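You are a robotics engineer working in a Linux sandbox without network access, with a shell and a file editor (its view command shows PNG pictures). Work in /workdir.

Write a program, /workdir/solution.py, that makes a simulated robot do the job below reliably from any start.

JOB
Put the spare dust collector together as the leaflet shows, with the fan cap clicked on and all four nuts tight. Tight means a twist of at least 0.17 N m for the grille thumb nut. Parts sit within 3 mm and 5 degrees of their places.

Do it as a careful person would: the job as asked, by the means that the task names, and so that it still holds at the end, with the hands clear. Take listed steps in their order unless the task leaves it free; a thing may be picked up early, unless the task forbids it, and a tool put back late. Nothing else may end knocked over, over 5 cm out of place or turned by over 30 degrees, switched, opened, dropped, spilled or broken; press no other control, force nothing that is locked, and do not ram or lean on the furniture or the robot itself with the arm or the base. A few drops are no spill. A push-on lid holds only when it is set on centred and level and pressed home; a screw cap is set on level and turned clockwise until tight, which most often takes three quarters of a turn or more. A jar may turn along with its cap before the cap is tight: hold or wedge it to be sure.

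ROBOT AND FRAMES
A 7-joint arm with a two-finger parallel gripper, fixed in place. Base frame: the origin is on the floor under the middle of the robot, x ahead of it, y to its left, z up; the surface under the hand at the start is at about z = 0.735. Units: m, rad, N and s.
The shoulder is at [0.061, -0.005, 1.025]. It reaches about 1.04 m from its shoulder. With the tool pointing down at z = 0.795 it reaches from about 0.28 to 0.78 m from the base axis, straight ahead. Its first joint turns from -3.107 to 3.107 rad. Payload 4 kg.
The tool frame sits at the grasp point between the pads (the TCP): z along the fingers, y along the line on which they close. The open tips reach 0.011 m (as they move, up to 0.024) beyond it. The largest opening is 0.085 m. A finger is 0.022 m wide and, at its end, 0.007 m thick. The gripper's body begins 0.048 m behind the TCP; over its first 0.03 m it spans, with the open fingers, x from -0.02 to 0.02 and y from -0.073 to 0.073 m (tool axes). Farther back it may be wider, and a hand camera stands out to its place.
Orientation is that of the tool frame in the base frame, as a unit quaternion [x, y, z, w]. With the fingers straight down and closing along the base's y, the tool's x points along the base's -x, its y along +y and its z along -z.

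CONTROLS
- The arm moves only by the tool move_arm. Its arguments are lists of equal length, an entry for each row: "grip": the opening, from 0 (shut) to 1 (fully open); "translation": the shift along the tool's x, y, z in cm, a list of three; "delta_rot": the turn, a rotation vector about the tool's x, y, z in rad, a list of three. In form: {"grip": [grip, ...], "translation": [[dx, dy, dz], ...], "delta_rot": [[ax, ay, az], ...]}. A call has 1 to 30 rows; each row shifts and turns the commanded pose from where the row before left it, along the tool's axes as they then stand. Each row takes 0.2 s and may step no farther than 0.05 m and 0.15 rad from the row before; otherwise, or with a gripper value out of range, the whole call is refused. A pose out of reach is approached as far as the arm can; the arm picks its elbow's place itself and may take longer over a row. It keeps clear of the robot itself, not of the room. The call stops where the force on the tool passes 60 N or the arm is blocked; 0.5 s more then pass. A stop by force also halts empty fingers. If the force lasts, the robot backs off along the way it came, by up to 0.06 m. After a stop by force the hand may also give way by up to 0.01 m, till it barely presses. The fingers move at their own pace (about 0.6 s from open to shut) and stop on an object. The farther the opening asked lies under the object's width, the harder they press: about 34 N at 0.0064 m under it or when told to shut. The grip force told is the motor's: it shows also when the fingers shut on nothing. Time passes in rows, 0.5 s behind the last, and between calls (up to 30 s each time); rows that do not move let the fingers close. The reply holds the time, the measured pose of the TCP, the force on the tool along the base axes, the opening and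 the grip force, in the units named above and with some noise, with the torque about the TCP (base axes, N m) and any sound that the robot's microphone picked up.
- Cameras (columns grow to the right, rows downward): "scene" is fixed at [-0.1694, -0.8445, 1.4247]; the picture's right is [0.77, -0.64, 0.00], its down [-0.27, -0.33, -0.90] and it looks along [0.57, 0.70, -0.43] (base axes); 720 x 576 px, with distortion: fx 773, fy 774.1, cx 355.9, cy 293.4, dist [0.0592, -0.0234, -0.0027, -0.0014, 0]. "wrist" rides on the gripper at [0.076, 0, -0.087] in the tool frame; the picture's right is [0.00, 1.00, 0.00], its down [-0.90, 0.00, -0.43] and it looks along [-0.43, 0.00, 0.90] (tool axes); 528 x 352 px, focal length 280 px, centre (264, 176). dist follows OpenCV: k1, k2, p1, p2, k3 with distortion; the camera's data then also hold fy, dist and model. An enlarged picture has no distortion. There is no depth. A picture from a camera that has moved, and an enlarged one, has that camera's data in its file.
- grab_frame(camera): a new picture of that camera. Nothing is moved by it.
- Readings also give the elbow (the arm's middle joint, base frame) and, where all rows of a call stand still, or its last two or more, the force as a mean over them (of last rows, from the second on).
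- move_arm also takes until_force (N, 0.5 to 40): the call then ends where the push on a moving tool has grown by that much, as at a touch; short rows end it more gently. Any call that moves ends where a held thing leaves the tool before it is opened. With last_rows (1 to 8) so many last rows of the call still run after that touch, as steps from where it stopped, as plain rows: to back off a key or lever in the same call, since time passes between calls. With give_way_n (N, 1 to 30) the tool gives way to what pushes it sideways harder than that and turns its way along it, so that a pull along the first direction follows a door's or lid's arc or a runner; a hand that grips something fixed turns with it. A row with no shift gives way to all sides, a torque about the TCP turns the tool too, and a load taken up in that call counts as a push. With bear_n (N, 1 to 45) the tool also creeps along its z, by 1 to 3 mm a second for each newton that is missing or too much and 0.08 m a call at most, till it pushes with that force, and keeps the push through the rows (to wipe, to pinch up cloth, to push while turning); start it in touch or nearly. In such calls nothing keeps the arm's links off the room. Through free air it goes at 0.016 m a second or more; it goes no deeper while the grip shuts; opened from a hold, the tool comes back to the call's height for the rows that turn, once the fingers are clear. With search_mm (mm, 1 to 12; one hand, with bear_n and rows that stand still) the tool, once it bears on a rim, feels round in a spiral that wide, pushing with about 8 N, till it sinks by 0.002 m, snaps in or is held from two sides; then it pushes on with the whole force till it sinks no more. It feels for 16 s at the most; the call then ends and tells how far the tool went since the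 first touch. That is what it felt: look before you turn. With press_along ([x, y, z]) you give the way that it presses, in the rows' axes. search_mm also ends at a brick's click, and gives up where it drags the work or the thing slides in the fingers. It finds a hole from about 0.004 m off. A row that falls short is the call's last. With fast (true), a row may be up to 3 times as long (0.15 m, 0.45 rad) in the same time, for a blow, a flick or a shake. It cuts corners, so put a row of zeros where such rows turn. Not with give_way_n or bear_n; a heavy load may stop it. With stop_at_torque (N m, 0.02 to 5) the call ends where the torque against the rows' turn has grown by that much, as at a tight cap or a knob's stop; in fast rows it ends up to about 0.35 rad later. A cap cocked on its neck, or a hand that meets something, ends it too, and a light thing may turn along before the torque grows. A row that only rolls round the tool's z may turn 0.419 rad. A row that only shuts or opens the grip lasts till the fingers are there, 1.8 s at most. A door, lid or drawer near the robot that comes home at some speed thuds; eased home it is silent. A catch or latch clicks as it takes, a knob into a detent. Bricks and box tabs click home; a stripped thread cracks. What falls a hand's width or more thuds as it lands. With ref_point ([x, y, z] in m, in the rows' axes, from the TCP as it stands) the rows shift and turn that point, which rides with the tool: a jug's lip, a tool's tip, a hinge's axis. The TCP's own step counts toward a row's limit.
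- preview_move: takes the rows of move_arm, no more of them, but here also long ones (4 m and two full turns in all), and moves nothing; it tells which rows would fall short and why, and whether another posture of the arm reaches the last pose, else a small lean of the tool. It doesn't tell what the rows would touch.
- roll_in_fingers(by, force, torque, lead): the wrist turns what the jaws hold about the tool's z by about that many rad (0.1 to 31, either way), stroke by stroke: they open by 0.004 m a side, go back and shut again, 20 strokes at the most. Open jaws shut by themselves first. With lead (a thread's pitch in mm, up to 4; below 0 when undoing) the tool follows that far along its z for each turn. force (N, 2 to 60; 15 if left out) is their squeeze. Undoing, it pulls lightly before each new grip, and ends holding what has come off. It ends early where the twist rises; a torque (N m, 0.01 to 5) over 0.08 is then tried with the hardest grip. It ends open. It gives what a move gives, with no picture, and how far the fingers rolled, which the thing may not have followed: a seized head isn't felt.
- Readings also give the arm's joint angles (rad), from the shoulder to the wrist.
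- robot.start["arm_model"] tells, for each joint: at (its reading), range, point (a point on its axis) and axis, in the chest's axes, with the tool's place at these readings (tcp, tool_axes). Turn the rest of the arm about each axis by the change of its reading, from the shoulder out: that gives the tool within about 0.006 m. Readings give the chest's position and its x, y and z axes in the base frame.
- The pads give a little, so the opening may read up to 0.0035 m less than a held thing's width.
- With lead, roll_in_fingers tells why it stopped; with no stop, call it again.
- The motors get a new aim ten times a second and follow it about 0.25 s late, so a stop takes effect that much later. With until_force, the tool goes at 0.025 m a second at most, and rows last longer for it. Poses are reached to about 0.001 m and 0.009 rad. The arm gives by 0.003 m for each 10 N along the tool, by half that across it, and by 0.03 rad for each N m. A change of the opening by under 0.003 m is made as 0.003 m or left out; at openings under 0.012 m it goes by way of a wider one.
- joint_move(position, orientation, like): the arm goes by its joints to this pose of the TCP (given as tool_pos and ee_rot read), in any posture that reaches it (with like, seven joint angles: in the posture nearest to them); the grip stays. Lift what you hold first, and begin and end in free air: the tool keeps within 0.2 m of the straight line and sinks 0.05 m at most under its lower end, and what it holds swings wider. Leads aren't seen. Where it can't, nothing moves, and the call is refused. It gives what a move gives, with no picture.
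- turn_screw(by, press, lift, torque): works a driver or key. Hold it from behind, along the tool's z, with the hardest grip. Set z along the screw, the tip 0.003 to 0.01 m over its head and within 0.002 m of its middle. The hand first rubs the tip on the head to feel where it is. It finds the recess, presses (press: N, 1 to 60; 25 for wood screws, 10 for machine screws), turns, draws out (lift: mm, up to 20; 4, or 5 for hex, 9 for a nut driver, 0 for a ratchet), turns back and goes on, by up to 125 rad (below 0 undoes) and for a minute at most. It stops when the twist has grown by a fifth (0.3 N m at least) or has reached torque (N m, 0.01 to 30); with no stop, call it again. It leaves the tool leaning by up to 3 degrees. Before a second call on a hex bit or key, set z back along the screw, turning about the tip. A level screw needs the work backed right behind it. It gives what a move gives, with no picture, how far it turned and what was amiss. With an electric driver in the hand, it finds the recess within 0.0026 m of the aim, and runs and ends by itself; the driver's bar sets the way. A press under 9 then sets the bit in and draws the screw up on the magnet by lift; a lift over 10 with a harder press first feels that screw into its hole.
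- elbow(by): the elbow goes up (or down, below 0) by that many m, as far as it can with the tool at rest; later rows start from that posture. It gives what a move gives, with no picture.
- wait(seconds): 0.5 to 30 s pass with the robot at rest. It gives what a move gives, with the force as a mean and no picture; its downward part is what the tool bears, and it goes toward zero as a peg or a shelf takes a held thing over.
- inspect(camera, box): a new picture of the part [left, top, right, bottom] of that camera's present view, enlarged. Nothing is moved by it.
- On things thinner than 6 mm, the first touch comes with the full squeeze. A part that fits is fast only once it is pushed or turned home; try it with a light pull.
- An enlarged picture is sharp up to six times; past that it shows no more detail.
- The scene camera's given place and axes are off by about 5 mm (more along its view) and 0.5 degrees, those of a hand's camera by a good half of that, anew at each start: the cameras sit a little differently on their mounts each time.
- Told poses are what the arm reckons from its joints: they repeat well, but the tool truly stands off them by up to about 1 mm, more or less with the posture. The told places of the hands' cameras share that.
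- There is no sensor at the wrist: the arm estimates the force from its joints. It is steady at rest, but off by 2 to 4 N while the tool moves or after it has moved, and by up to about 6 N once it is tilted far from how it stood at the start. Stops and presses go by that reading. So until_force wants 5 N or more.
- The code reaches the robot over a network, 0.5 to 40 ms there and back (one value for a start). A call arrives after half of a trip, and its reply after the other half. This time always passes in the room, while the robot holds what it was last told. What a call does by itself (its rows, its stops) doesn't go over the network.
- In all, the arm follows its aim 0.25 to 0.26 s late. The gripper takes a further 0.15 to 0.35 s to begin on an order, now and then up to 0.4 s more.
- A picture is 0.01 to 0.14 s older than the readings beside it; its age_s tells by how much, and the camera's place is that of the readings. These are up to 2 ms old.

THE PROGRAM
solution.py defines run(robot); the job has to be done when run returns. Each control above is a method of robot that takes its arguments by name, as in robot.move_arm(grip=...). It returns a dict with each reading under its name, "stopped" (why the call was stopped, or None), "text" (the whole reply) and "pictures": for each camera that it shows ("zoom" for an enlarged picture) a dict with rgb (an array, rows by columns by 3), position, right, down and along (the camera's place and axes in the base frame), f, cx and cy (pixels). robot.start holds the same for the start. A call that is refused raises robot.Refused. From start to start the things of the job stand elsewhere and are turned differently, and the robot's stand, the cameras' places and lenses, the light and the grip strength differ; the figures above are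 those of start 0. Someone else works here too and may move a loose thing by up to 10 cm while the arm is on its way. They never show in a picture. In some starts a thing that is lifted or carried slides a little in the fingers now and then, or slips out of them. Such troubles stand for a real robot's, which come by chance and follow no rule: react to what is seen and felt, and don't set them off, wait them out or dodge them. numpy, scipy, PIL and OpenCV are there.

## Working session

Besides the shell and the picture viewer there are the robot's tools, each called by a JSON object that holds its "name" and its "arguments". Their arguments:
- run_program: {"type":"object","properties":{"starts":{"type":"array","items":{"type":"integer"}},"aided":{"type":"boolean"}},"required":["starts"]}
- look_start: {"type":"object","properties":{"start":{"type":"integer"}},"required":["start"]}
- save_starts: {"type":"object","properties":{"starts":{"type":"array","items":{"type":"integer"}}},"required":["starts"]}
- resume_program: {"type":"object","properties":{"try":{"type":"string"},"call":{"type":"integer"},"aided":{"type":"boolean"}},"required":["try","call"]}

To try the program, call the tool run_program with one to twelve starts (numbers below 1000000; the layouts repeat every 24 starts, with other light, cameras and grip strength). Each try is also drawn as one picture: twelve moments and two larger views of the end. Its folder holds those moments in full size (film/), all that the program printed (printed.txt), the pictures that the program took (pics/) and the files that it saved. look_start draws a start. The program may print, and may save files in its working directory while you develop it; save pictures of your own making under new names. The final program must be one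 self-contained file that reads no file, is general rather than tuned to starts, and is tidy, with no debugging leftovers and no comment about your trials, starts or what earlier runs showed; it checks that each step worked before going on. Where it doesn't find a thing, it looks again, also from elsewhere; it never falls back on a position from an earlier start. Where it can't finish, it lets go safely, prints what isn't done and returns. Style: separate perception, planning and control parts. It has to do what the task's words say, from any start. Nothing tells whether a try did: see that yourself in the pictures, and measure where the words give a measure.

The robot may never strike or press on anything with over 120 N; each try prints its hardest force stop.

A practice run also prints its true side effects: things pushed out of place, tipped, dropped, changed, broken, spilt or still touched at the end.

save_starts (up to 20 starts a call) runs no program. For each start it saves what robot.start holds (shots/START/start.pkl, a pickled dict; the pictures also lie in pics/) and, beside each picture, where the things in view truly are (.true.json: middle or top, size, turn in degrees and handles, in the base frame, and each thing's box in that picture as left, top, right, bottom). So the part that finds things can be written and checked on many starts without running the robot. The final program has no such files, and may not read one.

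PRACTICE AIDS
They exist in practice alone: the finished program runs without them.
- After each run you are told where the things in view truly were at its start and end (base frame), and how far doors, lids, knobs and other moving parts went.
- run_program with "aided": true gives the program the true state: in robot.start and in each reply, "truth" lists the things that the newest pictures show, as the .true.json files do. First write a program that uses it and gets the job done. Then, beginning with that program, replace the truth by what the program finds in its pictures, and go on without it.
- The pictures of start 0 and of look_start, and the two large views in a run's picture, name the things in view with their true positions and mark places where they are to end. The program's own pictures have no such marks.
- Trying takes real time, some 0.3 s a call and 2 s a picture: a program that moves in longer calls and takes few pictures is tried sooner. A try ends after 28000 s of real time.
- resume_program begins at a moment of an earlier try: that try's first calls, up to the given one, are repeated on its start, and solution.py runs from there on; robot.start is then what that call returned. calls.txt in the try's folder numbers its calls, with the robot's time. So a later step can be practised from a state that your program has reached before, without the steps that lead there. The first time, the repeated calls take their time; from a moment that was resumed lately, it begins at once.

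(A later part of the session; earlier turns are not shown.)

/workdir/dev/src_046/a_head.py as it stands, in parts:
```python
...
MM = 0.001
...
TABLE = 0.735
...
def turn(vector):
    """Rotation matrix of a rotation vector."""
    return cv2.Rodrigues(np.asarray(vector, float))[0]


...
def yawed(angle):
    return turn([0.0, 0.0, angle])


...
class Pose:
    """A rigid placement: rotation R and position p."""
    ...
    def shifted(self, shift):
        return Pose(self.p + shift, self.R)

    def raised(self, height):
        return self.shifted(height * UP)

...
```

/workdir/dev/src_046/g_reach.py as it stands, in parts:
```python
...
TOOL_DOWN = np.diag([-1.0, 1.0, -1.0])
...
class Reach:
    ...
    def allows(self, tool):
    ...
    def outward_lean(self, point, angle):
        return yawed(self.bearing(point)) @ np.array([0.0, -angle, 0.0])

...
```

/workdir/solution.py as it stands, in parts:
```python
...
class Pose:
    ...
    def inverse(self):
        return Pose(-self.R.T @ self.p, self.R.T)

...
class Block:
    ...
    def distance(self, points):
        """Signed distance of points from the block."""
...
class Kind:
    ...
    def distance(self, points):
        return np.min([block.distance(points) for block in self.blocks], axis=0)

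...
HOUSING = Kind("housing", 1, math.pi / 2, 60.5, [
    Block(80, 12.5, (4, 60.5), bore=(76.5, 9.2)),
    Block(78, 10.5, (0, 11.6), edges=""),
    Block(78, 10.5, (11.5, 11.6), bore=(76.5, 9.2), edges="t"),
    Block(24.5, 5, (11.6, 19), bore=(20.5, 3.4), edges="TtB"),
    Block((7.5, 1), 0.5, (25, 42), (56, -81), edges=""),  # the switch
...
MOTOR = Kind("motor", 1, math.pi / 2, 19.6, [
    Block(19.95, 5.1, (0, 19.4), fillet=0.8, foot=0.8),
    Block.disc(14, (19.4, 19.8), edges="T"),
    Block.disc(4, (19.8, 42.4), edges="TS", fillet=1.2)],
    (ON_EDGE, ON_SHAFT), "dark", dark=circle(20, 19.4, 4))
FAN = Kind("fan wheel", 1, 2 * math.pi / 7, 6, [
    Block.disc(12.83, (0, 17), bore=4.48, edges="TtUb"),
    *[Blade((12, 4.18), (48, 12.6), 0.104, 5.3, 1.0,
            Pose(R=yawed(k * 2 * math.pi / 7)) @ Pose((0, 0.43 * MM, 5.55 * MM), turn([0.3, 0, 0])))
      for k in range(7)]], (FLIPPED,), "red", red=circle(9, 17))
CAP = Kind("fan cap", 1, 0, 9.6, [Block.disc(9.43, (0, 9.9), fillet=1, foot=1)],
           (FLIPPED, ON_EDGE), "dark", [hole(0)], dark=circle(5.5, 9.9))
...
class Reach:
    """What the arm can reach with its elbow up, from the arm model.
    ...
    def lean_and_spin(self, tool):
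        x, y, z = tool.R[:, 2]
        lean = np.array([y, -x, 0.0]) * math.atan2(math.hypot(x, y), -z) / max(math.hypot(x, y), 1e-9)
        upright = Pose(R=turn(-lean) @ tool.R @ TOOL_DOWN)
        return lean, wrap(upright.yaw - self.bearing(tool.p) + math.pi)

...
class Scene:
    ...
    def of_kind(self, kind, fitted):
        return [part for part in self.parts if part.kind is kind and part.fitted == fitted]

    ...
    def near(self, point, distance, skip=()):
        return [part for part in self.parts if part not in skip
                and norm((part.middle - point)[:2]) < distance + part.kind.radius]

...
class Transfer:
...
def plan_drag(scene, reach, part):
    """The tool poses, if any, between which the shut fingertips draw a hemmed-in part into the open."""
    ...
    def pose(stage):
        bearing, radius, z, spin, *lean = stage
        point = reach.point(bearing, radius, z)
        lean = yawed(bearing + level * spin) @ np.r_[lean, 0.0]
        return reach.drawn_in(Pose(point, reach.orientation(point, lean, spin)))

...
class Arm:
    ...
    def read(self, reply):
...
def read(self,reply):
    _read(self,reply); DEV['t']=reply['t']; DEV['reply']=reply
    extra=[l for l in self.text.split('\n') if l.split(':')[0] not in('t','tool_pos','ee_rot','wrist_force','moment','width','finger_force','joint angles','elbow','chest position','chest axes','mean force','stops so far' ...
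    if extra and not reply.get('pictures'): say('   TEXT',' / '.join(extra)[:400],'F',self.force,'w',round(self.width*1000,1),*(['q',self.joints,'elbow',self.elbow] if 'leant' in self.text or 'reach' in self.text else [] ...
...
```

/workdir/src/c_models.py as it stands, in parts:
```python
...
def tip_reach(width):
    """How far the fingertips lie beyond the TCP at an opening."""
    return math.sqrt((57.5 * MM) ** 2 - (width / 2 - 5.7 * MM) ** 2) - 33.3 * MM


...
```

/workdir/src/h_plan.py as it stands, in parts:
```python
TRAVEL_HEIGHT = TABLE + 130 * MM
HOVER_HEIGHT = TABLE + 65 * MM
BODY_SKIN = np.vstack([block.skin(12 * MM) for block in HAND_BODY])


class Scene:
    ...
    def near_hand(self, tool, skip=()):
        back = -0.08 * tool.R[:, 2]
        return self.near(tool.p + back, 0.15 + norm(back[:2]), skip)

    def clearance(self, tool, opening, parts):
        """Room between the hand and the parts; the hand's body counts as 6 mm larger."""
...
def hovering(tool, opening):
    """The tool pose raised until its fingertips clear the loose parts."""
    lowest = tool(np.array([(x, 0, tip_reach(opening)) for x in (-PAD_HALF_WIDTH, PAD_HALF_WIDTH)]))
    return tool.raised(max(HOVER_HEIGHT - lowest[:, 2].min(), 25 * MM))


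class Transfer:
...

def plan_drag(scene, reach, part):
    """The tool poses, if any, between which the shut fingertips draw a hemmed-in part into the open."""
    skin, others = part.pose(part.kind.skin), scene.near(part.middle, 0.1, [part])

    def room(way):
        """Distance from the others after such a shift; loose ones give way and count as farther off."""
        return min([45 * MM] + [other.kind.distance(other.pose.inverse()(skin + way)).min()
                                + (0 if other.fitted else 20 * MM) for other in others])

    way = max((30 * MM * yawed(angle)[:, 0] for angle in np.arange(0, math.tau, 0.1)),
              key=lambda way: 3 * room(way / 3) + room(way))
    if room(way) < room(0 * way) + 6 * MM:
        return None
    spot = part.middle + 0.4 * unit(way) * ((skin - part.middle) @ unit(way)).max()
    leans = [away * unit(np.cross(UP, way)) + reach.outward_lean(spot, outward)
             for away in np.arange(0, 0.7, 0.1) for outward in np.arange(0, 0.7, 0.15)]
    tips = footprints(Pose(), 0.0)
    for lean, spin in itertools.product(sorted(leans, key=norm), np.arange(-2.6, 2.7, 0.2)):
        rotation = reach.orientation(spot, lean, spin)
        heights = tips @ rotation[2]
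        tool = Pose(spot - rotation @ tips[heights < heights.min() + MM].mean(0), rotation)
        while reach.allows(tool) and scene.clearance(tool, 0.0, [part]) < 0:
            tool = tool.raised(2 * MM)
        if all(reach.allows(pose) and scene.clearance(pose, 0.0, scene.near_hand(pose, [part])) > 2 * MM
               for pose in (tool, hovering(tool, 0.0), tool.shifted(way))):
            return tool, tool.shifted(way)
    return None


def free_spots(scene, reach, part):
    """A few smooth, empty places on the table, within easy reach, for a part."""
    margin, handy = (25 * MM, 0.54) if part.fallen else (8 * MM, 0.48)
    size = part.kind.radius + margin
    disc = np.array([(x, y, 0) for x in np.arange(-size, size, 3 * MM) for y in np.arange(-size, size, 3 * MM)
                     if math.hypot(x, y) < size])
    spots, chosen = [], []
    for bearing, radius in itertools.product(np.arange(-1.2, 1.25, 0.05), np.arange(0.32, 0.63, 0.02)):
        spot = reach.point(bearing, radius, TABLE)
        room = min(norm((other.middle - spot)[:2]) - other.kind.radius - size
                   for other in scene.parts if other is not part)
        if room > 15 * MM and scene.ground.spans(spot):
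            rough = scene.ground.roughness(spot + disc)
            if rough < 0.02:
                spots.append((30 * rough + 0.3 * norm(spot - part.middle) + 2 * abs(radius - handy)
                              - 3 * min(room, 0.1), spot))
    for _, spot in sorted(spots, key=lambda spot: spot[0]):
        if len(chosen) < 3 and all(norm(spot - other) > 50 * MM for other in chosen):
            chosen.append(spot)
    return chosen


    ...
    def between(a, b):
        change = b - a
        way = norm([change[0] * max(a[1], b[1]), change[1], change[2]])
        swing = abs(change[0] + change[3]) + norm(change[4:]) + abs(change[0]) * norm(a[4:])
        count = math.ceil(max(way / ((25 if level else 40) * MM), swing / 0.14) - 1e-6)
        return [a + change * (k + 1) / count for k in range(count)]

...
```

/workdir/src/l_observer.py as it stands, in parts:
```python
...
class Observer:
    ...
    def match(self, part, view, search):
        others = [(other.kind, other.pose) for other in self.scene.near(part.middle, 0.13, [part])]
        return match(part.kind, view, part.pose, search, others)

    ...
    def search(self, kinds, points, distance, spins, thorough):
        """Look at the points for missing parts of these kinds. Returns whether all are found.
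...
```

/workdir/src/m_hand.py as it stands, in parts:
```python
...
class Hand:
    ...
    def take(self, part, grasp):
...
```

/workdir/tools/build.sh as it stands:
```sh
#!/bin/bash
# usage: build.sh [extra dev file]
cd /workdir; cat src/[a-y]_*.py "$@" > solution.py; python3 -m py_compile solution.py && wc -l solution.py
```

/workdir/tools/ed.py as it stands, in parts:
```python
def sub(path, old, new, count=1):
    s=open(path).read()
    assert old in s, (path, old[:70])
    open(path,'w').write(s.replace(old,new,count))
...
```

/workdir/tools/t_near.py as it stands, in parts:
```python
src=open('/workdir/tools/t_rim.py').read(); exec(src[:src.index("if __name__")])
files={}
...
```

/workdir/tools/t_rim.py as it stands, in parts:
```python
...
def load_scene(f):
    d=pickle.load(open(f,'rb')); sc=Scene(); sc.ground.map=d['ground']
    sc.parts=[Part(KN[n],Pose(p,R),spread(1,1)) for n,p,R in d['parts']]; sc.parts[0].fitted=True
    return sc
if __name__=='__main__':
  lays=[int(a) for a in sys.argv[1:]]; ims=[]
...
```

{"name": "run_program", "arguments": {"starts": [216,219,221,223,226,227,230], "aided": true}}

```text
start 216: the program ran to its end; ended at 546 s after 325 calls; force stops 0; side effects: none; picture: runs/048_start216/film.png
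truly, at the start (base frame, m): dust collector housing middle [0.65, 0.175, 0.784], turned -173.0 degrees; fan motor middle [0.539, 0.423, 0.76], turned -89.0 degrees; fan wheel middle [0.656, 0.455, 0.747], turned -35.0 degrees; spacer sleeve middle [0.708, 0.003, 0.764], turned 108.0 degrees; spacer sleeve middle [0.727, -0.074, 0.764], turned 99.0 degrees; spacer sleeve middle [0.726, 0.304, 0.76], turned 115.0 degrees; spacer sleeve middle [0.614, -0.155, 0.764], turned 71.0 degrees; filter frame middle [0.681, 0.615, 0.75], turned -89.0 degrees; pleated filter middle [0.539, 0.615, 0.747], turned 1.0 degrees; pleated filter middle [0.519, -0.131, 0.747], turned -38.0 degrees; slotted grille middle [0.745, -0.202, 0.756], turned -169.0 degrees; wrist rest middle [0.751, 0.449, 0.751], turned -89.0 degrees; fan cap middle [0.502, 0.568, 0.744], turned 144.0 degrees; grille thumb nut middle [0.578, 0.016, 0.746], turned -92.0 degrees; grille thumb nut middle [0.597, -0.05, 0.746], turned 73.0 degrees; grille thumb nut middle [0.522, 0.017, 0.746], turned -92.0 degrees
truly, at the end (base frame, m): dust collector housing middle [0.65, 0.175, 0.784], turned -173.0 degrees; fan motor middle [0.65, 0.175, 0.767], turned -173.0 degrees; fan wheel middle [0.651, 0.173, 0.774], turned -17.0 degrees; spacer sleeve middle [0.708, 0.003, 0.764], turned 108.0 degrees; spacer sleeve middle [0.727, -0.074, 0.764], turned 99.0 degrees; spacer sleeve middle [0.726, 0.304, 0.76], turned 115.0 degrees; spacer sleeve middle [0.614, -0.155, 0.764], turned 71.0 degrees; filter frame middle [0.681, 0.615, 0.75], turned -89.0 degrees; pleated filter middle [0.539, 0.615, 0.747], turned 1.0 degrees; pleated filter middle [0.519, -0.131, 0.747], turned -38.0 degrees; slotted grille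 middle [0.745, -0.202, 0.756], turned -169.0 degrees; wrist rest middle [0.751, 0.449, 0.751], turned -89.0 degrees; fan cap middle [0.65, 0.175, 0.789], turned 43.0 degrees; grille thumb nut middle [0.578, 0.016, 0.746], turned -92.0 degrees; grille thumb nut middle [0.597, -0.05, 0.746], turned 73.0 degrees; grille thumb nut middle [0.522, 0.017, 0.746], turned -92.0 degrees
The dust collector is assembled.

start 219: the program ran to its end; ended at 536 s after 289 calls; force stops 0; side effects: none; picture: runs/048_start219/film.png
truly, at the start (base frame, m): dust collector housing middle [0.618, 0.128, 0.784], turned -164.0 degrees; fan motor middle [0.554, 0.551, 0.76], turned -45.0 degrees; fan wheel middle [0.651, 0.396, 0.748], turned 174.0 degrees; spacer sleeve middle [0.729, 0.005, 0.76], turned -39.0 degrees; spacer sleeve middle [0.626, -0.185, 0.764], turned 111.0 degrees; spacer sleeve middle [0.761, -0.036, 0.764], turned -133.0 degrees; spacer sleeve middle [0.776, -0.079, 0.764], turned -175.0 degrees; filter frame middle [0.695, 0.548, 0.75], turned -90.0 degrees; pleated filter middle [0.439, 0.353, 0.743], turned 157.0 degrees; pleated filter middle [0.531, -0.29, 0.747], turned 13.0 degrees; slotted grille middle [0.752, -0.255, 0.756], turned -86.0 degrees; wrist rest middle [0.763, 0.382, 0.751], turned -90.0 degrees; fan cap middle [0.441, 0.537, 0.74], turned 38.0 degrees; grille thumb nut middle [0.593, -0.048, 0.746], turned -90.0 degrees; grille thumb nut middle [0.746, -0.137, 0.746], turned 131.0 degrees; grille thumb nut middle [0.523, -0.21, 0.746], turned -146.0 degrees
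truly, at the end (base frame, m): dust collector housing middle [0.619, 0.128, 0.784], turned -164.0 degrees; fan motor middle [0.619, 0.128, 0.767], turned -74.0 degrees; fan wheel middle [0.618, 0.128, 0.774], turned -163.0 degrees; spacer sleeve middle [0.729, 0.005, 0.76], turned -39.0 degrees; spacer sleeve middle [0.626, -0.185, 0.764], turned 111.0 degrees; spacer sleeve middle [0.761, -0.036, 0.764], turned -133.0 degrees; spacer sleeve middle [0.776, -0.079, 0.764], turned -175.0 degrees; filter frame middle [0.695, 0.548, 0.75], turned -90.0 degrees; pleated filter middle [0.439, 0.353, 0.743], turned 157.0 degrees; pleated filter middle [0.531, -0.29, 0.747], turned 13.0 degrees; slotted grille middle [0.752, -0.255, 0.756], turned -86.0 degrees; wrist rest middle [0.763, 0.382, 0.751], turned -90.0 degrees; fan cap middle [0.619, 0.128, 0.789], turned -75.0 degrees; grille thumb nut middle [0.593, -0.048, 0.746], turned -90.0 degrees; grille thumb nut middle [0.746, -0.137, 0.746], turned 131.0 degrees; grille thumb nut middle [0.523, -0.21, 0.746], turned -146.0 degrees
The dust collector is assembled.

start 221: the program ran to its end; ended at 844 s after 371 calls; force stops 0; side effects: none; picture: runs/048_start221/film.png
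truly, at the start (base frame, m): dust collector housing middle [0.638, 0.111, 0.784], turned -17.0 degrees; fan motor middle [0.338, 0.408, 0.757], turned -126.0 degrees; fan wheel middle [0.625, 0.327, 0.747], turned -101.0 degrees; spacer sleeve middle [0.773, 0.107, 0.76], turned 170.0 degrees; spacer sleeve middle [0.589, -0.179, 0.764], turned 52.0 degrees; spacer sleeve middle [0.771, -0.081, 0.764], turned 73.0 degrees; spacer sleeve middle [0.691, -0.144, 0.764], turned 167.0 degrees; filter frame middle [0.695, 0.498, 0.75], turned -90.0 degrees; pleated filter middle [0.562, 0.513, 0.747], turned 15.0 degrees; pleated filter middle [0.562, -0.29, 0.747], turned -80.0 degrees; slotted grille middle [0.732, -0.315, 0.756], turned 79.0 degrees; wrist rest middle [0.763, 0.332, 0.751], turned -90.0 degrees; fan cap middle [0.347, 0.271, 0.74], turned -57.0 degrees; grille thumb nut middle [0.593, -0.098, 0.746], turned -90.0 degrees; grille thumb nut middle [0.596, -0.217, 0.746], turned -179.0 degrees; grille thumb nut middle [0.382, -0.307, 0.742], turned 180.0 degrees
truly, at the end (base frame, m): dust collector housing middle [0.638, 0.111, 0.784], turned -17.0 degrees; fan motor middle [0.638, 0.111, 0.767], turned 162.0 degrees; fan wheel middle [0.637, 0.111, 0.774], turned -120.0 degrees; spacer sleeve middle [0.773, 0.107, 0.76], turned 170.0 degrees; spacer sleeve middle [0.589, -0.179, 0.764], turned 52.0 degrees; spacer sleeve middle [0.771, -0.081, 0.764], turned 73.0 degrees; spacer sleeve middle [0.691, -0.144, 0.764], turned 167.0 degrees; filter frame middle [0.695, 0.498, 0.75], turned -90.0 degrees; pleated filter middle [0.562, 0.513, 0.747], turned 15.0 degrees; pleated filter middle [0.562, -0.29, 0.747], turned -80.0 degrees; slotted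 grille middle [0.732, -0.315, 0.756], turned 79.0 degrees; wrist rest middle [0.763, 0.332, 0.751], turned -90.0 degrees; fan cap middle [0.558, 0.155, 0.74], turned -127.0 degrees; grille thumb nut middle [0.593, -0.098, 0.746], turned -90.0 degrees; grille thumb nut middle [0.596, -0.217, 0.746], turned -179.0 degrees; grille thumb nut middle [0.382, -0.307, 0.742], turned 180.0 degrees
Stopped: the fan cap cannot be taken.
Not done: fan cap.

start 223: the program ran to its end; ended at 780 s after 366 calls; force stops 0; side effects: none; picture: runs/048_start223/film.png
truly, at the start (base frame, m): dust collector housing middle [0.58, 0.161, 0.784], turned -89.0 degrees; fan motor middle [0.382, 0.378, 0.757], turned 1.0 degrees; fan wheel middle [0.679, 0.379, 0.747], turned -90.0 degrees; spacer sleeve middle [0.597, 0.032, 0.76], turned 43.0 degrees; spacer sleeve middle [0.592, -0.152, 0.764], turned -141.0 degrees; spacer sleeve middle [0.728, 0.184, 0.76], turned -47.0 degrees; spacer sleeve middle [0.691, -0.16, 0.764], turned 173.0 degrees; filter frame middle [0.695, 0.548, 0.75], turned -90.0 degrees; pleated filter middle [0.553, 0.55, 0.747], turned 0.0 degrees; pleated filter middle [0.522, -0.276, 0.747], turned -5.0 degrees; slotted grille middle [0.664, -0.271, 0.756], turned -95.0 degrees; wrist rest middle [0.763, 0.382, 0.751], turned -90.0 degrees; fan cap middle [0.452, 0.343, 0.74], turned 64.0 degrees; grille thumb nut middle [0.507, 0.004, 0.742], turned 32.0 degrees; grille thumb nut middle [0.697, -0.11, 0.746], turned -180.0 degrees; grille thumb nut middle [0.548, -0.183, 0.746], turned -5.0 degrees
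truly, at the end (base frame, m): dust collector housing middle [0.58, 0.161, 0.784], turned -89.0 degrees; fan motor middle [0.58, 0.161, 0.767], turned -89.0 degrees; fan wheel middle [0.579, 0.16, 0.774], turned -87.0 degrees; spacer sleeve middle [0.597, 0.032, 0.76], turned 43.0 degrees; spacer sleeve middle [0.592, -0.152, 0.764], turned -141.0 degrees; spacer sleeve middle [0.728, 0.184, 0.76], turned -47.0 degrees; spacer sleeve middle [0.691, -0.16, 0.764], turned 173.0 degrees; filter frame middle [0.695, 0.548, 0.75], turned -90.0 degrees; pleated filter middle [0.553, 0.55, 0.747], turned 0.0 degrees; pleated filter middle [0.522, -0.276, 0.747], turned -5.0 degrees; slotted grille middle [0.664, -0.271, 0.756], turned -95.0 degrees; wrist rest middle [0.763, 0.382, 0.751], turned -90.0 degrees; fan cap middle [0.486, 0.112, 0.74], turned -48.0 degrees; grille thumb nut middle [0.507, 0.004, 0.742], turned 32.0 degrees; grille thumb nut middle [0.697, -0.11, 0.746], turned -180.0 degrees; grille thumb nut middle [0.548, -0.183, 0.746], turned -5.0 degrees
Stopped: the fan cap cannot be taken.
Not done: fan cap.

start 226: the program ran to its end; ended at 431 s after 261 calls; force stops 0; side effects: none; picture: runs/048_start226/film.png
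truly, at the start (base frame, m): dust collector housing middle [0.588, 0.104, 0.784], turned -42.0 degrees; fan motor middle [0.583, 0.424, 0.76], turned -92.0 degrees; fan wheel middle [0.717, 0.332, 0.748], turned -92.0 degrees; spacer sleeve middle [0.766, 0.069, 0.76], turned 163.0 degrees; spacer sleeve middle [0.738, -0.133, 0.764], turned 63.0 degrees; spacer sleeve middle [0.738, -0.001, 0.76], turned -39.0 degrees; spacer sleeve middle [0.666, -0.134, 0.764], turned -80.0 degrees; filter frame middle [0.738, 0.5, 0.75], turned -92.0 degrees; pleated filter middle [0.586, 0.546, 0.747], turned 147.0 degrees; pleated filter middle [0.603, -0.315, 0.747], turned 0.0 degrees; slotted grille middle [0.752, -0.254, 0.756], turned -97.0 degrees; wrist rest middle [0.8, 0.332, 0.751], turned -92.0 degrees; fan cap middle [0.516, 0.331, 0.74], turned 161.0 degrees; grille thumb nut middle [0.643, -0.098, 0.746], turned -90.0 degrees; grille thumb nut middle [0.629, -0.195, 0.746], turned -19.0 degrees; grille thumb nut middle [0.594, -0.074, 0.746], turned -22.0 degrees
truly, at the end (base frame, m): dust collector housing middle [0.588, 0.104, 0.784], turned -42.0 degrees; fan motor middle [0.589, 0.104, 0.768], turned -41.0 degrees; fan wheel middle [0.589, 0.103, 0.775], turned -93.0 degrees; spacer sleeve middle [0.766, 0.069, 0.76], turned 163.0 degrees; spacer sleeve middle [0.738, -0.133, 0.764], turned 63.0 degrees; spacer sleeve middle [0.738, -0.001, 0.76], turned -39.0 degrees; spacer sleeve middle [0.666, -0.134, 0.764], turned -80.0 degrees; filter frame middle [0.738, 0.5, 0.75], turned -92.0 degrees; pleated filter middle [0.586, 0.546, 0.747], turned 147.0 degrees; pleated filter middle [0.603, -0.315, 0.747], turned 0.0 degrees; slotted grille middle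 [0.752, -0.254, 0.756], turned -97.0 degrees; wrist rest middle [0.8, 0.332, 0.751], turned -92.0 degrees; fan cap middle [0.589, 0.104, 0.789], turned -45.0 degrees; grille thumb nut middle [0.643, -0.098, 0.746], turned -90.0 degrees; grille thumb nut middle [0.629, -0.195, 0.746], turned -19.0 degrees; grille thumb nut middle [0.594, -0.074, 0.746], turned -22.0 degrees
The dust collector is assembled.

start 227: the program ran to its end; ended at 872 s after 363 calls; force stops 0; side effects: none; picture: runs/048_start227/film.png
truly, at the start (base frame, m): dust collector housing middle [0.604, 0.233, 0.784], turned -96.0 degrees; fan motor middle [0.395, 0.457, 0.757], turned -82.0 degrees; fan wheel middle [0.67, 0.42, 0.747], turned 14.0 degrees; spacer sleeve middle [0.612, 0.097, 0.76], turned 21.0 degrees; spacer sleeve middle [0.616, -0.056, 0.764], turned 102.0 degrees; spacer sleeve middle [0.734, 0.165, 0.76], turned -174.0 degrees; spacer sleeve middle [0.724, -0.064, 0.764], turned 124.0 degrees; filter frame middle [0.695, 0.598, 0.75], turned -90.0 degrees; pleated filter middle [0.539, 0.567, 0.747], turned 150.0 degrees; pleated filter middle [0.507, -0.188, 0.747], turned -179.0 degrees; slotted grille middle [0.753, -0.215, 0.756], turned 179.0 degrees; wrist rest middle [0.763, 0.432, 0.751], turned -90.0 degrees; fan cap middle [0.429, 0.372, 0.74], turned -176.0 degrees; grille thumb nut middle [0.58, 0.01, 0.746], turned 122.0 degrees; grille thumb nut middle [0.582, -0.061, 0.746], turned -91.0 degrees; grille thumb nut middle [0.536, -0.014, 0.746], turned 176.0 degrees
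truly, at the end (base frame, m): dust collector housing middle [0.604, 0.233, 0.784], turned -96.0 degrees; fan motor middle [0.604, 0.233, 0.767], turned 174.0 degrees; fan wheel middle [0.606, 0.233, 0.774], turned 59.0 degrees; spacer sleeve middle [0.612, 0.097, 0.76], turned 21.0 degrees; spacer sleeve middle [0.616, -0.056, 0.764], turned 102.0 degrees; spacer sleeve middle [0.734, 0.165, 0.76], turned -174.0 degrees; spacer sleeve middle [0.724, -0.064, 0.764], turned 124.0 degrees; filter frame middle [0.695, 0.598, 0.75], turned -90.0 degrees; pleated filter middle [0.539, 0.567, 0.747], turned 150.0 degrees; pleated filter middle [0.507, -0.188, 0.747], turned -179.0 degrees; slotted grille middle [0.753, -0.215, 0.756], turned 179.0 degrees; wrist rest middle [0.763, 0.432, 0.751], turned -90.0 degrees; fan cap middle [0.594, 0.141, 0.74], turned 90.0 degrees; grille thumb nut middle [0.58, 0.01, 0.746], turned 122.0 degrees; grille thumb nut middle [0.582, -0.061, 0.746], turned -91.0 degrees; grille thumb nut middle [0.536, -0.014, 0.746], turned 176.0 degrees
Stopped: the fan cap cannot be taken.
Not done: fan cap.

start 230: the program ran to its end; ended at 419 s after 240 calls; force stops 0; side effects: none; picture: runs/048_start230/film.png
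truly, at the start (base frame, m): dust collector housing middle [0.596, 0.112, 0.784], turned -174.0 degrees; fan motor middle [0.556, 0.378, 0.76], turned 156.0 degrees; fan wheel middle [0.679, 0.329, 0.747], turned -90.0 degrees; spacer sleeve middle [0.73, 0.112, 0.76], turned 142.0 degrees; spacer sleeve middle [0.768, -0.15, 0.764], turned -176.0 degrees; spacer sleeve middle [0.757, -0.012, 0.76], turned -162.0 degrees; spacer sleeve middle [0.662, -0.189, 0.764], turned -118.0 degrees; filter frame middle [0.695, 0.498, 0.75], turned -90.0 degrees; pleated filter middle [0.553, 0.5, 0.747], turned 0.0 degrees; pleated filter middle [0.56, -0.239, 0.747], turned 8.0 degrees; slotted grille middle [0.725, -0.316, 0.756], turned -7.0 degrees; wrist rest middle [0.763, 0.332, 0.751], turned -90.0 degrees; fan cap middle [0.397, 0.381, 0.74], turned 131.0 degrees; grille thumb nut middle [0.626, -0.159, 0.746], turned -95.0 degrees; grille thumb nut middle [0.705, -0.132, 0.746], turned -105.0 degrees; grille thumb nut middle [0.498, -0.323, 0.746], turned -133.0 degrees
truly, at the end (base frame, m): dust collector housing middle [0.596, 0.112, 0.784], turned -174.0 degrees; fan motor middle [0.596, 0.111, 0.767], turned -174.0 degrees; fan wheel middle [0.596, 0.11, 0.774], turned -69.0 degrees; spacer sleeve middle [0.73, 0.112, 0.76], turned 142.0 degrees; spacer sleeve middle [0.768, -0.15, 0.764], turned -176.0 degrees; spacer sleeve middle [0.757, -0.012, 0.76], turned -162.0 degrees; spacer sleeve middle [0.662, -0.189, 0.764], turned -118.0 degrees; filter frame middle [0.695, 0.498, 0.75], turned -90.0 degrees; pleated filter middle [0.553, 0.5, 0.747], turned 0.0 degrees; pleated filter middle [0.56, -0.239, 0.747], turned 8.0 degrees; slotted grille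 middle [0.725, -0.316, 0.756], turned -7.0 degrees; wrist rest middle [0.763, 0.332, 0.751], turned -90.0 degrees; fan cap middle [0.596, 0.111, 0.789], turned 22.0 degrees; grille thumb nut middle [0.626, -0.159, 0.746], turned -95.0 degrees; grille thumb nut middle [0.705, -0.132, 0.746], turned -105.0 degrees; grille thumb nut middle [0.498, -0.323, 0.746], turned -133.0 degrees
The dust collector is assembled.
```

```bash
cd /workdir && cp dev/final_045.py solution.py; export OMP_NUM_THREADS=1 OPENBLAS_NUM_THREADS=1; for s in 216 219 221 223 226 227 230; do echo == $s; grep -E "DROP| drag |examine.*cap|CRASH" runs/048_start$s/log.txt | head -7 | sed 's/ t[0-9]* r[0-9]* / /; s/  */ /g; s/\(\.[0-9]\)[0-9]/\1/g' | cut -c1-130; done
cat > tools/t_drag.py <<'E'
src=open('/workdir/tools/t_rim.py').read(); exec(src[:src.index("if __name__")])
for s,(x,y) in {221:(.558,.155),223:(.486,.112),227:(.594,.141)}.items():
    sc=load_scene(f'runs/048_start{s}/scene.pkl'); st=pickle.load(open(f'shots/{s%24}/start.pkl','rb')); reach=Reach(st)
    part=sc.of_kind(CAP,False)[0]; H=sc.parts[0]
    for p in sc.parts: p.fitted=p.kind in (HOUSING,MOTOR,FAN)
    print(s,part.middle,H.pose.inverse()(part.middle)*1000,[(o.kind.name,round(1000*o.kind.distance(o.pose.inverse()(part.pose(CAP.skin))).min())) for o in sc.near(part.middle,0.1,[part])])
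    t0=time.time(); D=plan_drag(sc,reach,part); print(D and (reach.lean_and_spin(D[0]),D[1].p-D[0].p),time.time()-t0)
E
python3 tools/t_drag.py
```

```text
== 216
#165 DROP fan cap gap 6 [ 67.4 -95.3 69.4]
#185 examine 0.9 fan cap mid [689.6 277.8 5.4] y39 t180 TRUE [690. 278. 5.] foot 0 yaw 45.0 tilt 180
#190 drag lean 9 way [-3.8 29.7 0. ]
#203 examine 0.9 fan cap mid [684.7 307.1 5.0] y-98 t180 TRUE [685. 307. 5.] foot 0 yaw 45.0 tilt 180
#233 examine 0.9 fan cap mid [393.6 422.3 9.5] y61 t90 TRUE [393. 422. 10.] foot -2 yaw -119.0 tilt 90
#259 examine 0.9 fan cap mid [353.8 457.6 5.2] y-0 t0 TRUE [354. 458. 5.] foot 0 yaw 163.0 tilt 0
#271 DROP fan cap gap 7 [90.0 82.8 65.3]
== 219
#99 DROP fan cap gap 12 [ 72.0 -100.5 63.7]
#119 examine 0.9 fan cap mid [511.3 203.5 5.6] y-176 t180 TRUE [511. 204. 5.] foot 0 yaw 73.0 tilt 180
#150 examine 0.9 fan cap mid [305.2 547.2 9.2] y74 t90 TRUE [306. 547. 10.] foot -4 yaw -105.0 tilt 90
#176 examine 0.9 fan cap mid [328.5 469.0 5.0] y0 t0 TRUE [329. 469. 5.] foot 0 yaw 98.0 tilt 0
#196 examine 0.9 fan cap mid [329.8 567.4 4.3] y-1 t0 TRUE [330. 568. 5.] foot 0 yaw 96.0 tilt 0
#236 DROP fan cap gap 10 [ 76.9 -97.0 64.6]
#256 examine 0.8 fan cap mid [524.4 194.9 5.2] y-4 t0 TRUE [524. 195. 5.] foot 0 yaw 25.0 tilt 0
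== 221
#141 examine 0.9 fan cap mid [413.1 262.8 5.5] y0 t0 TRUE [413. 262. 5.] foot 0 yaw -51.0 tilt 0
#153 DROP fan cap gap 4 [-94.3 -61.5 63.9]
#173 examine 1.0 fan cap mid [527.9 74.9 5.1] y135 t0 TRUE [528. 75. 5.] foot 0 yaw -150.0 tilt 0
#185 DROP fan cap gap 13 [-101.6 29.9 61.4]
#205 examine 0.9 fan cap mid [557.9 155.1 5.7] y-19 t0 TRUE [558. 155. 5.] foot 0 yaw -127.0 tilt 0
#220 examine 0.9 fan cap mid [558.1 155.0 5.6 ] y-1 t0 TRUE [558. 155. 5.] foot 0 yaw -127.0 tilt 0
#261 examine 0.9 fan cap mid [558.0 155.1 5.6] y-0 t0 TRUE [558. 155. 5.] foot 0 yaw -127.0 tilt 0
== 223
#97 DROP fan cap gap 4 [ 44.1 -93.0 65.9]
#117 examine 0.9 fan cap mid [486.9 110.6 5.0] y37 t180 TRUE [486. 112. 5.] foot 0 yaw -48.0 tilt 180
#132 examine 0.9 fan cap mid [486.5 110.6 4.4] y-31 t180 TRUE [486. 112. 5.] foot 0 yaw -48.0 tilt 180
#173 examine 0.9 fan cap mid [486.5 110.8 3.9] y21 t180 TRUE [486. 112. 5.] foot 0 yaw -48.0 tilt 180
#214 examine 0.9 fan cap mid [486.5 110.6 3.6] y-28 t180 TRUE [486. 112. 5.] foot 0 yaw -48.0 tilt 180
#255 examine 0.9 fan cap mid [486.6 110.6 3.9] y35 t180 TRUE [486. 112. 5.] foot 0 yaw -48.0 tilt 180
#296 examine 0.9 fan cap mid [486.5 110.6 4.4] y-32 t180 TRUE [486. 112. 5.] foot 0 yaw -48.0 tilt 180
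== 226
#161 examine 0.9 fan cap mid [516.2 330.7 5.2] y-2 t0 TRUE [516. 331. 5.] foot 0 yaw 161.0 tilt 0
#174 DROP fan cap gap 11 [-80.6 -97.7 8.5]
#194 examine 0.9 fan cap mid [463.0 84.7 4.9] y-35 t0 TRUE [463. 85. 5.] foot 0 yaw -177.0 tilt 0
#206 DROP fan cap gap 10 [ -6.6 -98.1 61.8]
#226 examine 0.9 fan cap mid [511.6 41.3 4.9] y-0 t3 TRUE [512. 42. 5.] foot 0 yaw 174.0 tilt 0
== 227
#104 DROP fan cap gap 12 [ 5.9 -101.1 64.8]
#124 examine 0.9 fan cap mid [500.9 239.9 4.8] y-43 t0 TRUE [500. 241. 5.] foot 0 yaw -126.0 tilt 0
#136 DROP fan cap gap 12 [100.4 2.1 65.2]
#156 examine 0.8 fan cap mid [594.3 140.1 4.6] y-1 t0 TRUE [594. 141. 5.] foot 0 yaw 90.0 tilt 0
#171 examine 0.8 fan cap mid [594.3 140.3 5.1] y0 t0 TRUE [594. 141. 5.] foot 0 yaw 90.0 tilt 0
#212 examine 0.8 fan cap mid [594.1 140.2 4.9] y54 t0 TRUE [594. 141. 5.] foot 0 yaw 90.0 tilt 0
#253 examine 0.8 fan cap mid [594.4 140.3 4.7] y149 t0 TRUE [594. 141. 5.] foot 0 yaw 90.0 tilt 0
== 230
#97 DROP fan cap gap 7 [95.9 40.4 30.6]
#117 examine 0.9 fan cap mid [495.2 59.3 5.2] y-70 t0 TRUE [495. 59. 5.] foot 0 yaw 140.0 tilt 0
#129 DROP fan cap gap 11 [ 87.9 -93.6 66.4]
#149 examine 0.9 fan cap mid [499.6 199.1 5.5 ] y-13 t180 TRUE [499. 199. 5.] foot 0 yaw 179.0 tilt 180
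#180 examine 0.9 fan cap mid [281.2 495.7 9.5] y75 t90 TRUE [281. 496. 9.] foot 0 yaw 75.0 tilt 90
#206 examine 0.9 fan cap mid [330.8 467.3 5.2 ] y106 t0 TRUE [330. 467. 5.] foot 0 yaw -28.0 tilt 0
221 [0.56 0.16 0.74] [-90.76  17.94   5.04] [('housing', 1), ('motor', 61), ('fan wheel', 40)]
None 4.5505287647247314
223 [0.49 0.11 0.74] [ 47.09 -93.91   5.16] [('housing', 5), ('fan wheel', 52), ('motor', 71), ('thumb nut', 88)]
None 2.048548936843872
227 [0.59 0.14 0.74] [91.87  1.14  4.88] [('housing', 2), ('fan wheel', 43), ('motor', 63), ('spacer sleeve', 30)]
None 7.569329261779785
```

```bash
cd /workdir && export OMP_NUM_THREADS=1 OPENBLAS_NUM_THREADS=1; python3 - <<'E'
exec(open('tools/ed.py').read())
between('src/h_plan.py','def plan_drag','def free_spots','''def plan_drag(scene, reach, part):
    """The tool poses, if any, between which the shut fingertips draw a hemmed-in part into the open."""
    skin, others = part.pose(part.kind.skin), scene.near(part.middle, 0.1, [part])

    def room(angle, length):
        """Distance from the others after such a shift; loose ones give way and count as farther off."""
        moved = skin + length * yawed(angle)[:, 0]
        return min([45 * MM] + [other.kind.distance(other.pose.inverse()(moved)).min()
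                                + (0 if other.fitted else 20 * MM) for other in others])

    angle = max(np.arange(0, math.tau, 0.04), key=lambda angle: 8 * room(angle, 5 * MM) + room(angle, DRAG))
    if room(angle, DRAG) < room(angle, 0.0) + 6 * MM:
        return None
    way, across, _ = yawed(angle).T
    edge = ((skin - part.middle) @ way).max()
    leans = [away * across + reach.outward_lean(part.middle, outward)
             for away in (0.0, 0.1, 0.2, 0.35) for outward in np.arange(0, 0.65, 0.1)]
    for lean, offset, quarter in itertools.product(
            sorted(leans, key=norm), np.linspace(0.3 * edge, edge + 5 * MM, 5), range(4)):
        rotation = turn(lean) @ yawed(angle + quarter * math.pi / 2) @ TOOL_DOWN
        tool = Pose(part.middle + offset * way - tip_reach(0.0) * rotation[:, 2], rotation)
        while reach.allows(tool) and scene.clearance(tool, 0.0, [part]) < 0:
            tool = tool.raised(2 * MM)
        if all(reach.allows(pose) and scene.clearance(pose, 0.0, scene.near_hand(pose, [part])) > 2 * MM
               for pose in (tool, hovering(tool, 0.0), tool.shifted(DRAG * way))):
            return tool, tool.shifted(DRAG * way)
    return None


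''')
sub('src/h_plan.py','HOVER_HEIGHT = TABLE + 65 * MM\n','HOVER_HEIGHT = TABLE + 65 * MM\nDRAG = 22 * MM\n')
E
python3 tools/t_drag.py; (python3 tools/t_near.py 1 0 5 > /tmp/n0.log 2>&1 & python3 tools/t_near.py 2 8 14 > /tmp/n1.log 2>&1 & wait); cat /tmp/n?.log | sed 's/ h[0-9.]*//g'
```

```text
221 [0.56 0.16 0.74] [-90.76  17.94   5.04] [('housing', 1), ('motor', 61), ('fan wheel', 40)]
((array([ 0., -0.,  0.]), -0.6165841419713942), array([-0.02,  0.01,  0.  ])) 0.5611572265625
223 [0.49 0.11 0.74] [ 47.09 -93.91   5.16] [('housing', 5), ('fan wheel', 52), ('motor', 71), ('thumb nut', 88)]
((array([ 0., -0.,  0.]), -0.2394184376293791), array([-0.02, -0.  ,  0.  ])) 0.44475531578063965
227 [0.59 0.14 0.74] [91.87  1.14  4.88] [('housing', 2), ('fan wheel', 43), ('motor', 63), ('spacer sleeve', 30)]
((array([ 0.05, -0.19,  0.  ]), 1.2161482434959847), array([-0.  , -0.02,  0.  ])) 2.440106153488159
0 motor t0g1:fetch p-2 7s; t0g8:direct p12 1s;
0 fan wheel t0g8:direct p0 1s;
0 fan cap t0g1:DRAG l0 0s; t0g8:direct p-12 8s; t2g1:DRAG l0 1s; t2g8:DRAG l0 0s;
0 spacer sleeve t0g1:direct p0 6s; t0g8:direct p0 5s; t1g1:fetch p-15 2s; t1g8:fetch p-15 1s;
0 filter t0g1:DRAG l0 1s; t0g8:DRAG l0 1s;
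0 thumb nut t0g1:direct p18 4s; t0g8:direct p25 5s; t1g1:DRAG l0 2s; t1g8:DRAG l0 2s;
0 wrist rest t0g1:DRAG l13 3s; t0g8:DRAG l6 2s;
5 motor t0g1:fetch p-6 5s; t0g8:direct p18 1s;
5 fan wheel t0g1:direct p2 4s; t0g8:direct p0 6s;
5 fan cap t0g1:DRAG l0 1s; t0g8:direct p0 8s; t2g1:DRAG l0 1s; t2g8:DRAG l0 0s;
5 spacer sleeve t0g1:DRAG l0 1s; t0g8:direct p0 3s; t1g1:fetch p-38 1s; t1g8:fetch p-15 2s;
5 filter t0g1:DRAG l0 1s; t0g8:fetch p60 9s;
5 thumb nut t0g1:DRAG l0 2s; t0g8:direct p-12 6s; t1g1:DRAG l0 1s; t1g8:DRAG l0 1s;
5 wrist rest t0g1:DRAG l0 1s; t0g8:fetch p60 10s;
8 motor t0g1:direct p15 1s; t0g8:direct p15 1s;
8 fan wheel t0g1:direct p0 1s; t0g8:direct p0 0s;
8 fan cap t0g1:DRAG l0 0s; t0g8:direct p-12 7s; t2g1:DRAG l0 1s; t2g8:DRAG l0 0s;
8 spacer sleeve t0g1:DRAG l0 1s; t0g8:direct p0 5s; t1g1:DRAG l0 0s; t1g8:fetch p-15 2s;
8 filter t0g1:direct p9 1s; t0g8:fetch p-15 3s;
8 thumb nut t0g1:DRAG l0 2s; t0g8:direct p-12 6s; t1g1:DRAG l0 2s; t1g8:DRAG l0 2s;
8 wrist rest t0g1:direct p-2 1s; t0g8:DRAG l0 1s;
14 motor t0g1:fetch p-4 5s; t0g8:direct p15 1s;
14 fan wheel t0g1:direct p25 7s; t0g8:direct p12 7s;
14 fan cap t0g1:DRAG l0 0s; t0g8:direct p-6 9s; t2g1:DRAG l0 1s; t2g8:DRAG l0 0s;
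14 spacer sleeve t0g1:DRAG l0 1s; t0g8:direct p0 3s; t1g1:DRAG l0 0s; t1g8:fetch p0 1s;
14 filter t0g1:direct p2 1s; t0g8:direct p12 1s;
14 thumb nut t0g1:DRAG l0 2s; t0g8:fetch p60 9s; t1g1:DRAG l0 1s; t1g8:fetch p62 1s;
14 wrist rest t0g1:direct p18 1s; t0g8:DRAG l0 1s;
```

```bash
cd /workdir && python3 - <<'E'
import re,glob,math,collections
N=0
for f in sorted(glob.glob('runs/0[234]*/log.txt')):
    run=f.split('/')[1]
    if run[:3] not in ('023','030','031','033','037','042','043','044'): continue
    N+=1; L=open(f).read().splitlines(); H=None; take=None
    for i,l in enumerate(L):
        m=re.search(r'(find_housing|bring_housing_near) \[(\S+) (\S+) \S+ y(\S+)',l)
        if m: H=[float(x) for x in m.groups()[1:]]
        m=re.search(r'#(\d+) t(\d+).* take (.*) from tilt',l)
        if m: take=(int(m[1]),int(m[2]),m[3])
        if take and ('left the tool' in l or 'install SETBACK' in l and 'has left' in l):
            n,t=map(int,re.match(r'#(\d+) t(\d+)',l).groups()); where=''
            for l2 in L[i:i+40]:
                m=re.search(r'examine (\S+) .* mid \[\s*(\S+)\s+(\S+)\s+(\S+)\s*\] y\S+ t(\S+)',l2)
                if m and float(m[1])>0.58:
                    dx,dy=float(m[2])-H[0],float(m[3])-H[1]; a=math.radians(H[2]); where='box %.0f z %.0f t%s'%(max(abs(dx*math.cos(a)+dy*math.sin(a)),abs(-dx*math.sin(a)+dy*math.cos(a))),float(m[4]),m[5]); break
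            print(run[9:],take[2][-6:],'+%d calls %ds'%(n-take[0],t-take[1]),where,end=' | '); take=None
print(N)
E
```

```text
201 sleeve +3 calls 5s box 541 z 10 t90 | 203  frame +1 calls 1s box 285 z 11 t0 | 204  wheel +7 calls 6s box 3 z 57 t28 | 204 sleeve +1 calls 2s box 183 z 28 t0 | 204 filter +3 calls 6s box 244 z 8 t0 | 204 t rest +1 calls 1s box 207 z 17 t1 | 206  wheel +1 calls 2s box 211 z 13 t0 | 210 motor +3 calls 6s box 2 z 34 t2 | 210 t rest +1 calls 1s box 368 z 13 t1 | 312 t rest +3 calls 3s box 165 z 12 t1 | 313 motor +3 calls 3s box 253 z 22 t0 | 313  frame +3 calls 3s box 399 z 15 t0 | 315 t rest +3 calls 4s box 156 z 13 t1 | 321  frame +3 calls 3s box 335 z 15 t0 | 321  frame +9 calls 12s  | 323  wheel +1 calls 2s box 194 z 14 t0 | 349 motor +3 calls 3s box 231 z 25 t0 | 354 motor +3 calls 3s box 245 z 26 t0 | 356  wheel +1 calls 2s box 209 z 14 t0 | 359  wheel +3 calls 3s box 237 z 13 t0 | 386 motor +3 calls 3s box 317 z 25 t0 | 386 t rest +1 calls 1s box 250 z 13 t1 | 390 motor +3 calls 4s box 198 z 21 t0 | 390 sleeve +1 calls 1s box 218 z 29 t0 | 390 grille +3 calls 3s  | 391 grille +1 calls 1s  | 392 t rest +1 calls 2s box 264 z 17 t1 | 393 filter +1 calls 2s box 321 z 9 t0 | 406  wheel +7 calls 7s box 35 z 39 t29 | 406  wheel +3 calls 3s box 33 z 35 t23 | 409 filter +3 calls 2s box 291 z 12 t0 | 409 filter +3 calls 4s box 215 z 13 t0 | 410  frame +1 calls 1s box 342 z 11 t0 | 412 t rest +3 calls 3s box 283 z 17 t0 | 419  frame +3 calls 3s box 374 z 15 t0 | 419  frame +3 calls 3s box 276 z 12 t0 | 427 filter +3 calls 3s box 316 z 20 t90 | 430 grille +3 calls 3s box 418 z 21 t0 | 430 t rest +3 calls 4s box 237 z 20 t92 | 431 t rest +1 calls 2s box 304 z 11 t1 | 96
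```

```bash
cd /workdir && tools/build.sh dev/debug.py dev/beside.py; awk 'length>110' src/[a-y]_*.py
```

```text
2591 solution.py
```

{"name": "run_program", "arguments": {"starts": [221,223,227], "aided": true}}

```text
start 221: the program ran to its end; ended at 367 s after 205 calls; force stops 0; side effects: none; picture: runs/049_start221/film.png
truly, at the start (base frame, m): dust collector housing middle [0.638, 0.111, 0.784], turned -17.0 degrees; fan motor middle [0.338, 0.408, 0.757], turned -126.0 degrees; fan wheel middle [0.625, 0.327, 0.747], turned -101.0 degrees; spacer sleeve middle [0.773, 0.107, 0.76], turned 170.0 degrees; spacer sleeve middle [0.589, -0.179, 0.764], turned 52.0 degrees; spacer sleeve middle [0.771, -0.081, 0.764], turned 73.0 degrees; spacer sleeve middle [0.691, -0.144, 0.764], turned 167.0 degrees; filter frame middle [0.695, 0.498, 0.75], turned -90.0 degrees; pleated filter middle [0.562, 0.513, 0.747], turned 15.0 degrees; pleated filter middle [0.562, -0.29, 0.747], turned -80.0 degrees; slotted grille middle [0.732, -0.315, 0.756], turned 79.0 degrees; wrist rest middle [0.763, 0.332, 0.751], turned -90.0 degrees; fan cap middle [0.347, 0.271, 0.74], turned -57.0 degrees; grille thumb nut middle [0.593, -0.098, 0.746], turned -90.0 degrees; grille thumb nut middle [0.596, -0.217, 0.746], turned -179.0 degrees; grille thumb nut middle [0.382, -0.307, 0.742], turned 180.0 degrees
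truly, at the end (base frame, m): dust collector housing middle [0.638, 0.111, 0.784], turned -17.0 degrees; fan motor middle [0.639, 0.111, 0.767], turned 163.0 degrees; fan wheel middle [0.638, 0.112, 0.774], turned -171.0 degrees; spacer sleeve middle [0.773, 0.107, 0.76], turned 170.0 degrees; spacer sleeve middle [0.589, -0.179, 0.764], turned 52.0 degrees; spacer sleeve middle [0.771, -0.081, 0.764], turned 73.0 degrees; spacer sleeve middle [0.691, -0.144, 0.764], turned 167.0 degrees; filter frame middle [0.695, 0.498, 0.75], turned -90.0 degrees; pleated filter middle [0.562, 0.513, 0.747], turned 15.0 degrees; pleated filter middle [0.562, -0.29, 0.747], turned -80.0 degrees; slotted grille middle [0.732, -0.315, 0.756], turned 79.0 degrees; wrist rest middle [0.763, 0.332, 0.751], turned -90.0 degrees; fan cap middle [0.639, 0.111, 0.789], turned -9.0 degrees; grille thumb nut middle [0.593, -0.098, 0.746], turned -90.0 degrees; grille thumb nut middle [0.596, -0.217, 0.746], turned -179.0 degrees; grille thumb nut middle [0.382, -0.307, 0.742], turned 180.0 degrees
The dust collector is assembled.

start 223: the program ran to its end; ended at 367 s after 203 calls; force stops 0; side effects: none; picture: runs/049_start223/film.png
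truly, at the start (base frame, m): dust collector housing middle [0.58, 0.161, 0.784], turned -89.0 degrees; fan motor middle [0.382, 0.378, 0.757], turned 1.0 degrees; fan wheel middle [0.679, 0.379, 0.747], turned -90.0 degrees; spacer sleeve middle [0.597, 0.032, 0.76], turned 43.0 degrees; spacer sleeve middle [0.592, -0.152, 0.764], turned -141.0 degrees; spacer sleeve middle [0.728, 0.184, 0.76], turned -47.0 degrees; spacer sleeve middle [0.691, -0.16, 0.764], turned 173.0 degrees; filter frame middle [0.695, 0.548, 0.75], turned -90.0 degrees; pleated filter middle [0.553, 0.55, 0.747], turned 0.0 degrees; pleated filter middle [0.522, -0.276, 0.747], turned -5.0 degrees; slotted grille middle [0.664, -0.271, 0.756], turned -95.0 degrees; wrist rest middle [0.763, 0.382, 0.751], turned -90.0 degrees; fan cap middle [0.452, 0.343, 0.74], turned 64.0 degrees; grille thumb nut middle [0.507, 0.004, 0.742], turned 32.0 degrees; grille thumb nut middle [0.697, -0.11, 0.746], turned -180.0 degrees; grille thumb nut middle [0.548, -0.183, 0.746], turned -5.0 degrees
truly, at the end (base frame, m): dust collector housing middle [0.58, 0.161, 0.784], turned -89.0 degrees; fan motor middle [0.58, 0.161, 0.767], turned -89.0 degrees; fan wheel middle [0.579, 0.16, 0.774], turned -87.0 degrees; spacer sleeve middle [0.597, 0.032, 0.76], turned 43.0 degrees; spacer sleeve middle [0.592, -0.152, 0.764], turned -141.0 degrees; spacer sleeve middle [0.728, 0.184, 0.76], turned -47.0 degrees; spacer sleeve middle [0.691, -0.16, 0.764], turned 173.0 degrees; filter frame middle [0.695, 0.548, 0.75], turned -90.0 degrees; pleated filter middle [0.553, 0.55, 0.747], turned 0.0 degrees; pleated filter middle [0.522, -0.276, 0.747], turned -5.0 degrees; slotted grille middle [0.664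, -0.271, 0.756], turned -95.0 degrees; wrist rest middle [0.763, 0.382, 0.751], turned -90.0 degrees; fan cap middle [0.58, 0.161, 0.789], turned -160.0 degrees; grille thumb nut middle [0.507, 0.004, 0.742], turned 32.0 degrees; grille thumb nut middle [0.697, -0.11, 0.746], turned -180.0 degrees; grille thumb nut middle [0.548, -0.183, 0.746], turned -5.0 degrees
The dust collector is assembled.

start 227: the program ran to its end; ended at 530 s after 276 calls; force stops 0; side effects: none; picture: runs/049_start227/film.png
truly, at the start (base frame, m): dust collector housing middle [0.604, 0.233, 0.784], turned -96.0 degrees; fan motor middle [0.395, 0.457, 0.757], turned -82.0 degrees; fan wheel middle [0.67, 0.42, 0.747], turned 14.0 degrees; spacer sleeve middle [0.612, 0.097, 0.76], turned 21.0 degrees; spacer sleeve middle [0.616, -0.056, 0.764], turned 102.0 degrees; spacer sleeve middle [0.734, 0.165, 0.76], turned -174.0 degrees; spacer sleeve middle [0.724, -0.064, 0.764], turned 124.0 degrees; filter frame middle [0.695, 0.598, 0.75], turned -90.0 degrees; pleated filter middle [0.539, 0.567, 0.747], turned 150.0 degrees; pleated filter middle [0.507, -0.188, 0.747], turned -179.0 degrees; slotted grille middle [0.753, -0.215, 0.756], turned 179.0 degrees; wrist rest middle [0.763, 0.432, 0.751], turned -90.0 degrees; fan cap middle [0.429, 0.372, 0.74], turned -176.0 degrees; grille thumb nut middle [0.58, 0.01, 0.746], turned 122.0 degrees; grille thumb nut middle [0.582, -0.061, 0.746], turned -91.0 degrees; grille thumb nut middle [0.536, -0.014, 0.746], turned 176.0 degrees
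truly, at the end (base frame, m): dust collector housing middle [0.604, 0.233, 0.784], turned -96.0 degrees; fan motor middle [0.604, 0.233, 0.767], turned 174.0 degrees; fan wheel middle [0.606, 0.234, 0.774], turned 59.0 degrees; spacer sleeve middle [0.612, 0.097, 0.76], turned 21.0 degrees; spacer sleeve middle [0.616, -0.056, 0.764], turned 102.0 degrees; spacer sleeve middle [0.734, 0.165, 0.76], turned -174.0 degrees; spacer sleeve middle [0.724, -0.064, 0.764], turned 124.0 degrees; filter frame middle [0.695, 0.598, 0.75], turned -90.0 degrees; pleated filter middle [0.539, 0.567, 0.747], turned 150.0 degrees; pleated filter middle [0.507, -0.188, 0.747], turned -179.0 degrees; slotted grille middle [0.753, -0.215, 0.756], turned 179.0 degrees; wrist rest middle [0.763, 0.432, 0.751], turned -90.0 degrees; fan cap middle [0.604, 0.233, 0.789], turned 92.0 degrees; grille thumb nut middle [0.58, 0.01, 0.746], turned 122.0 degrees; grille thumb nut middle [0.582, -0.061, 0.746], turned -91.0 degrees; grille thumb nut middle [0.536, -0.014, 0.746], turned 176.0 degrees
The dust collector is assembled.
```

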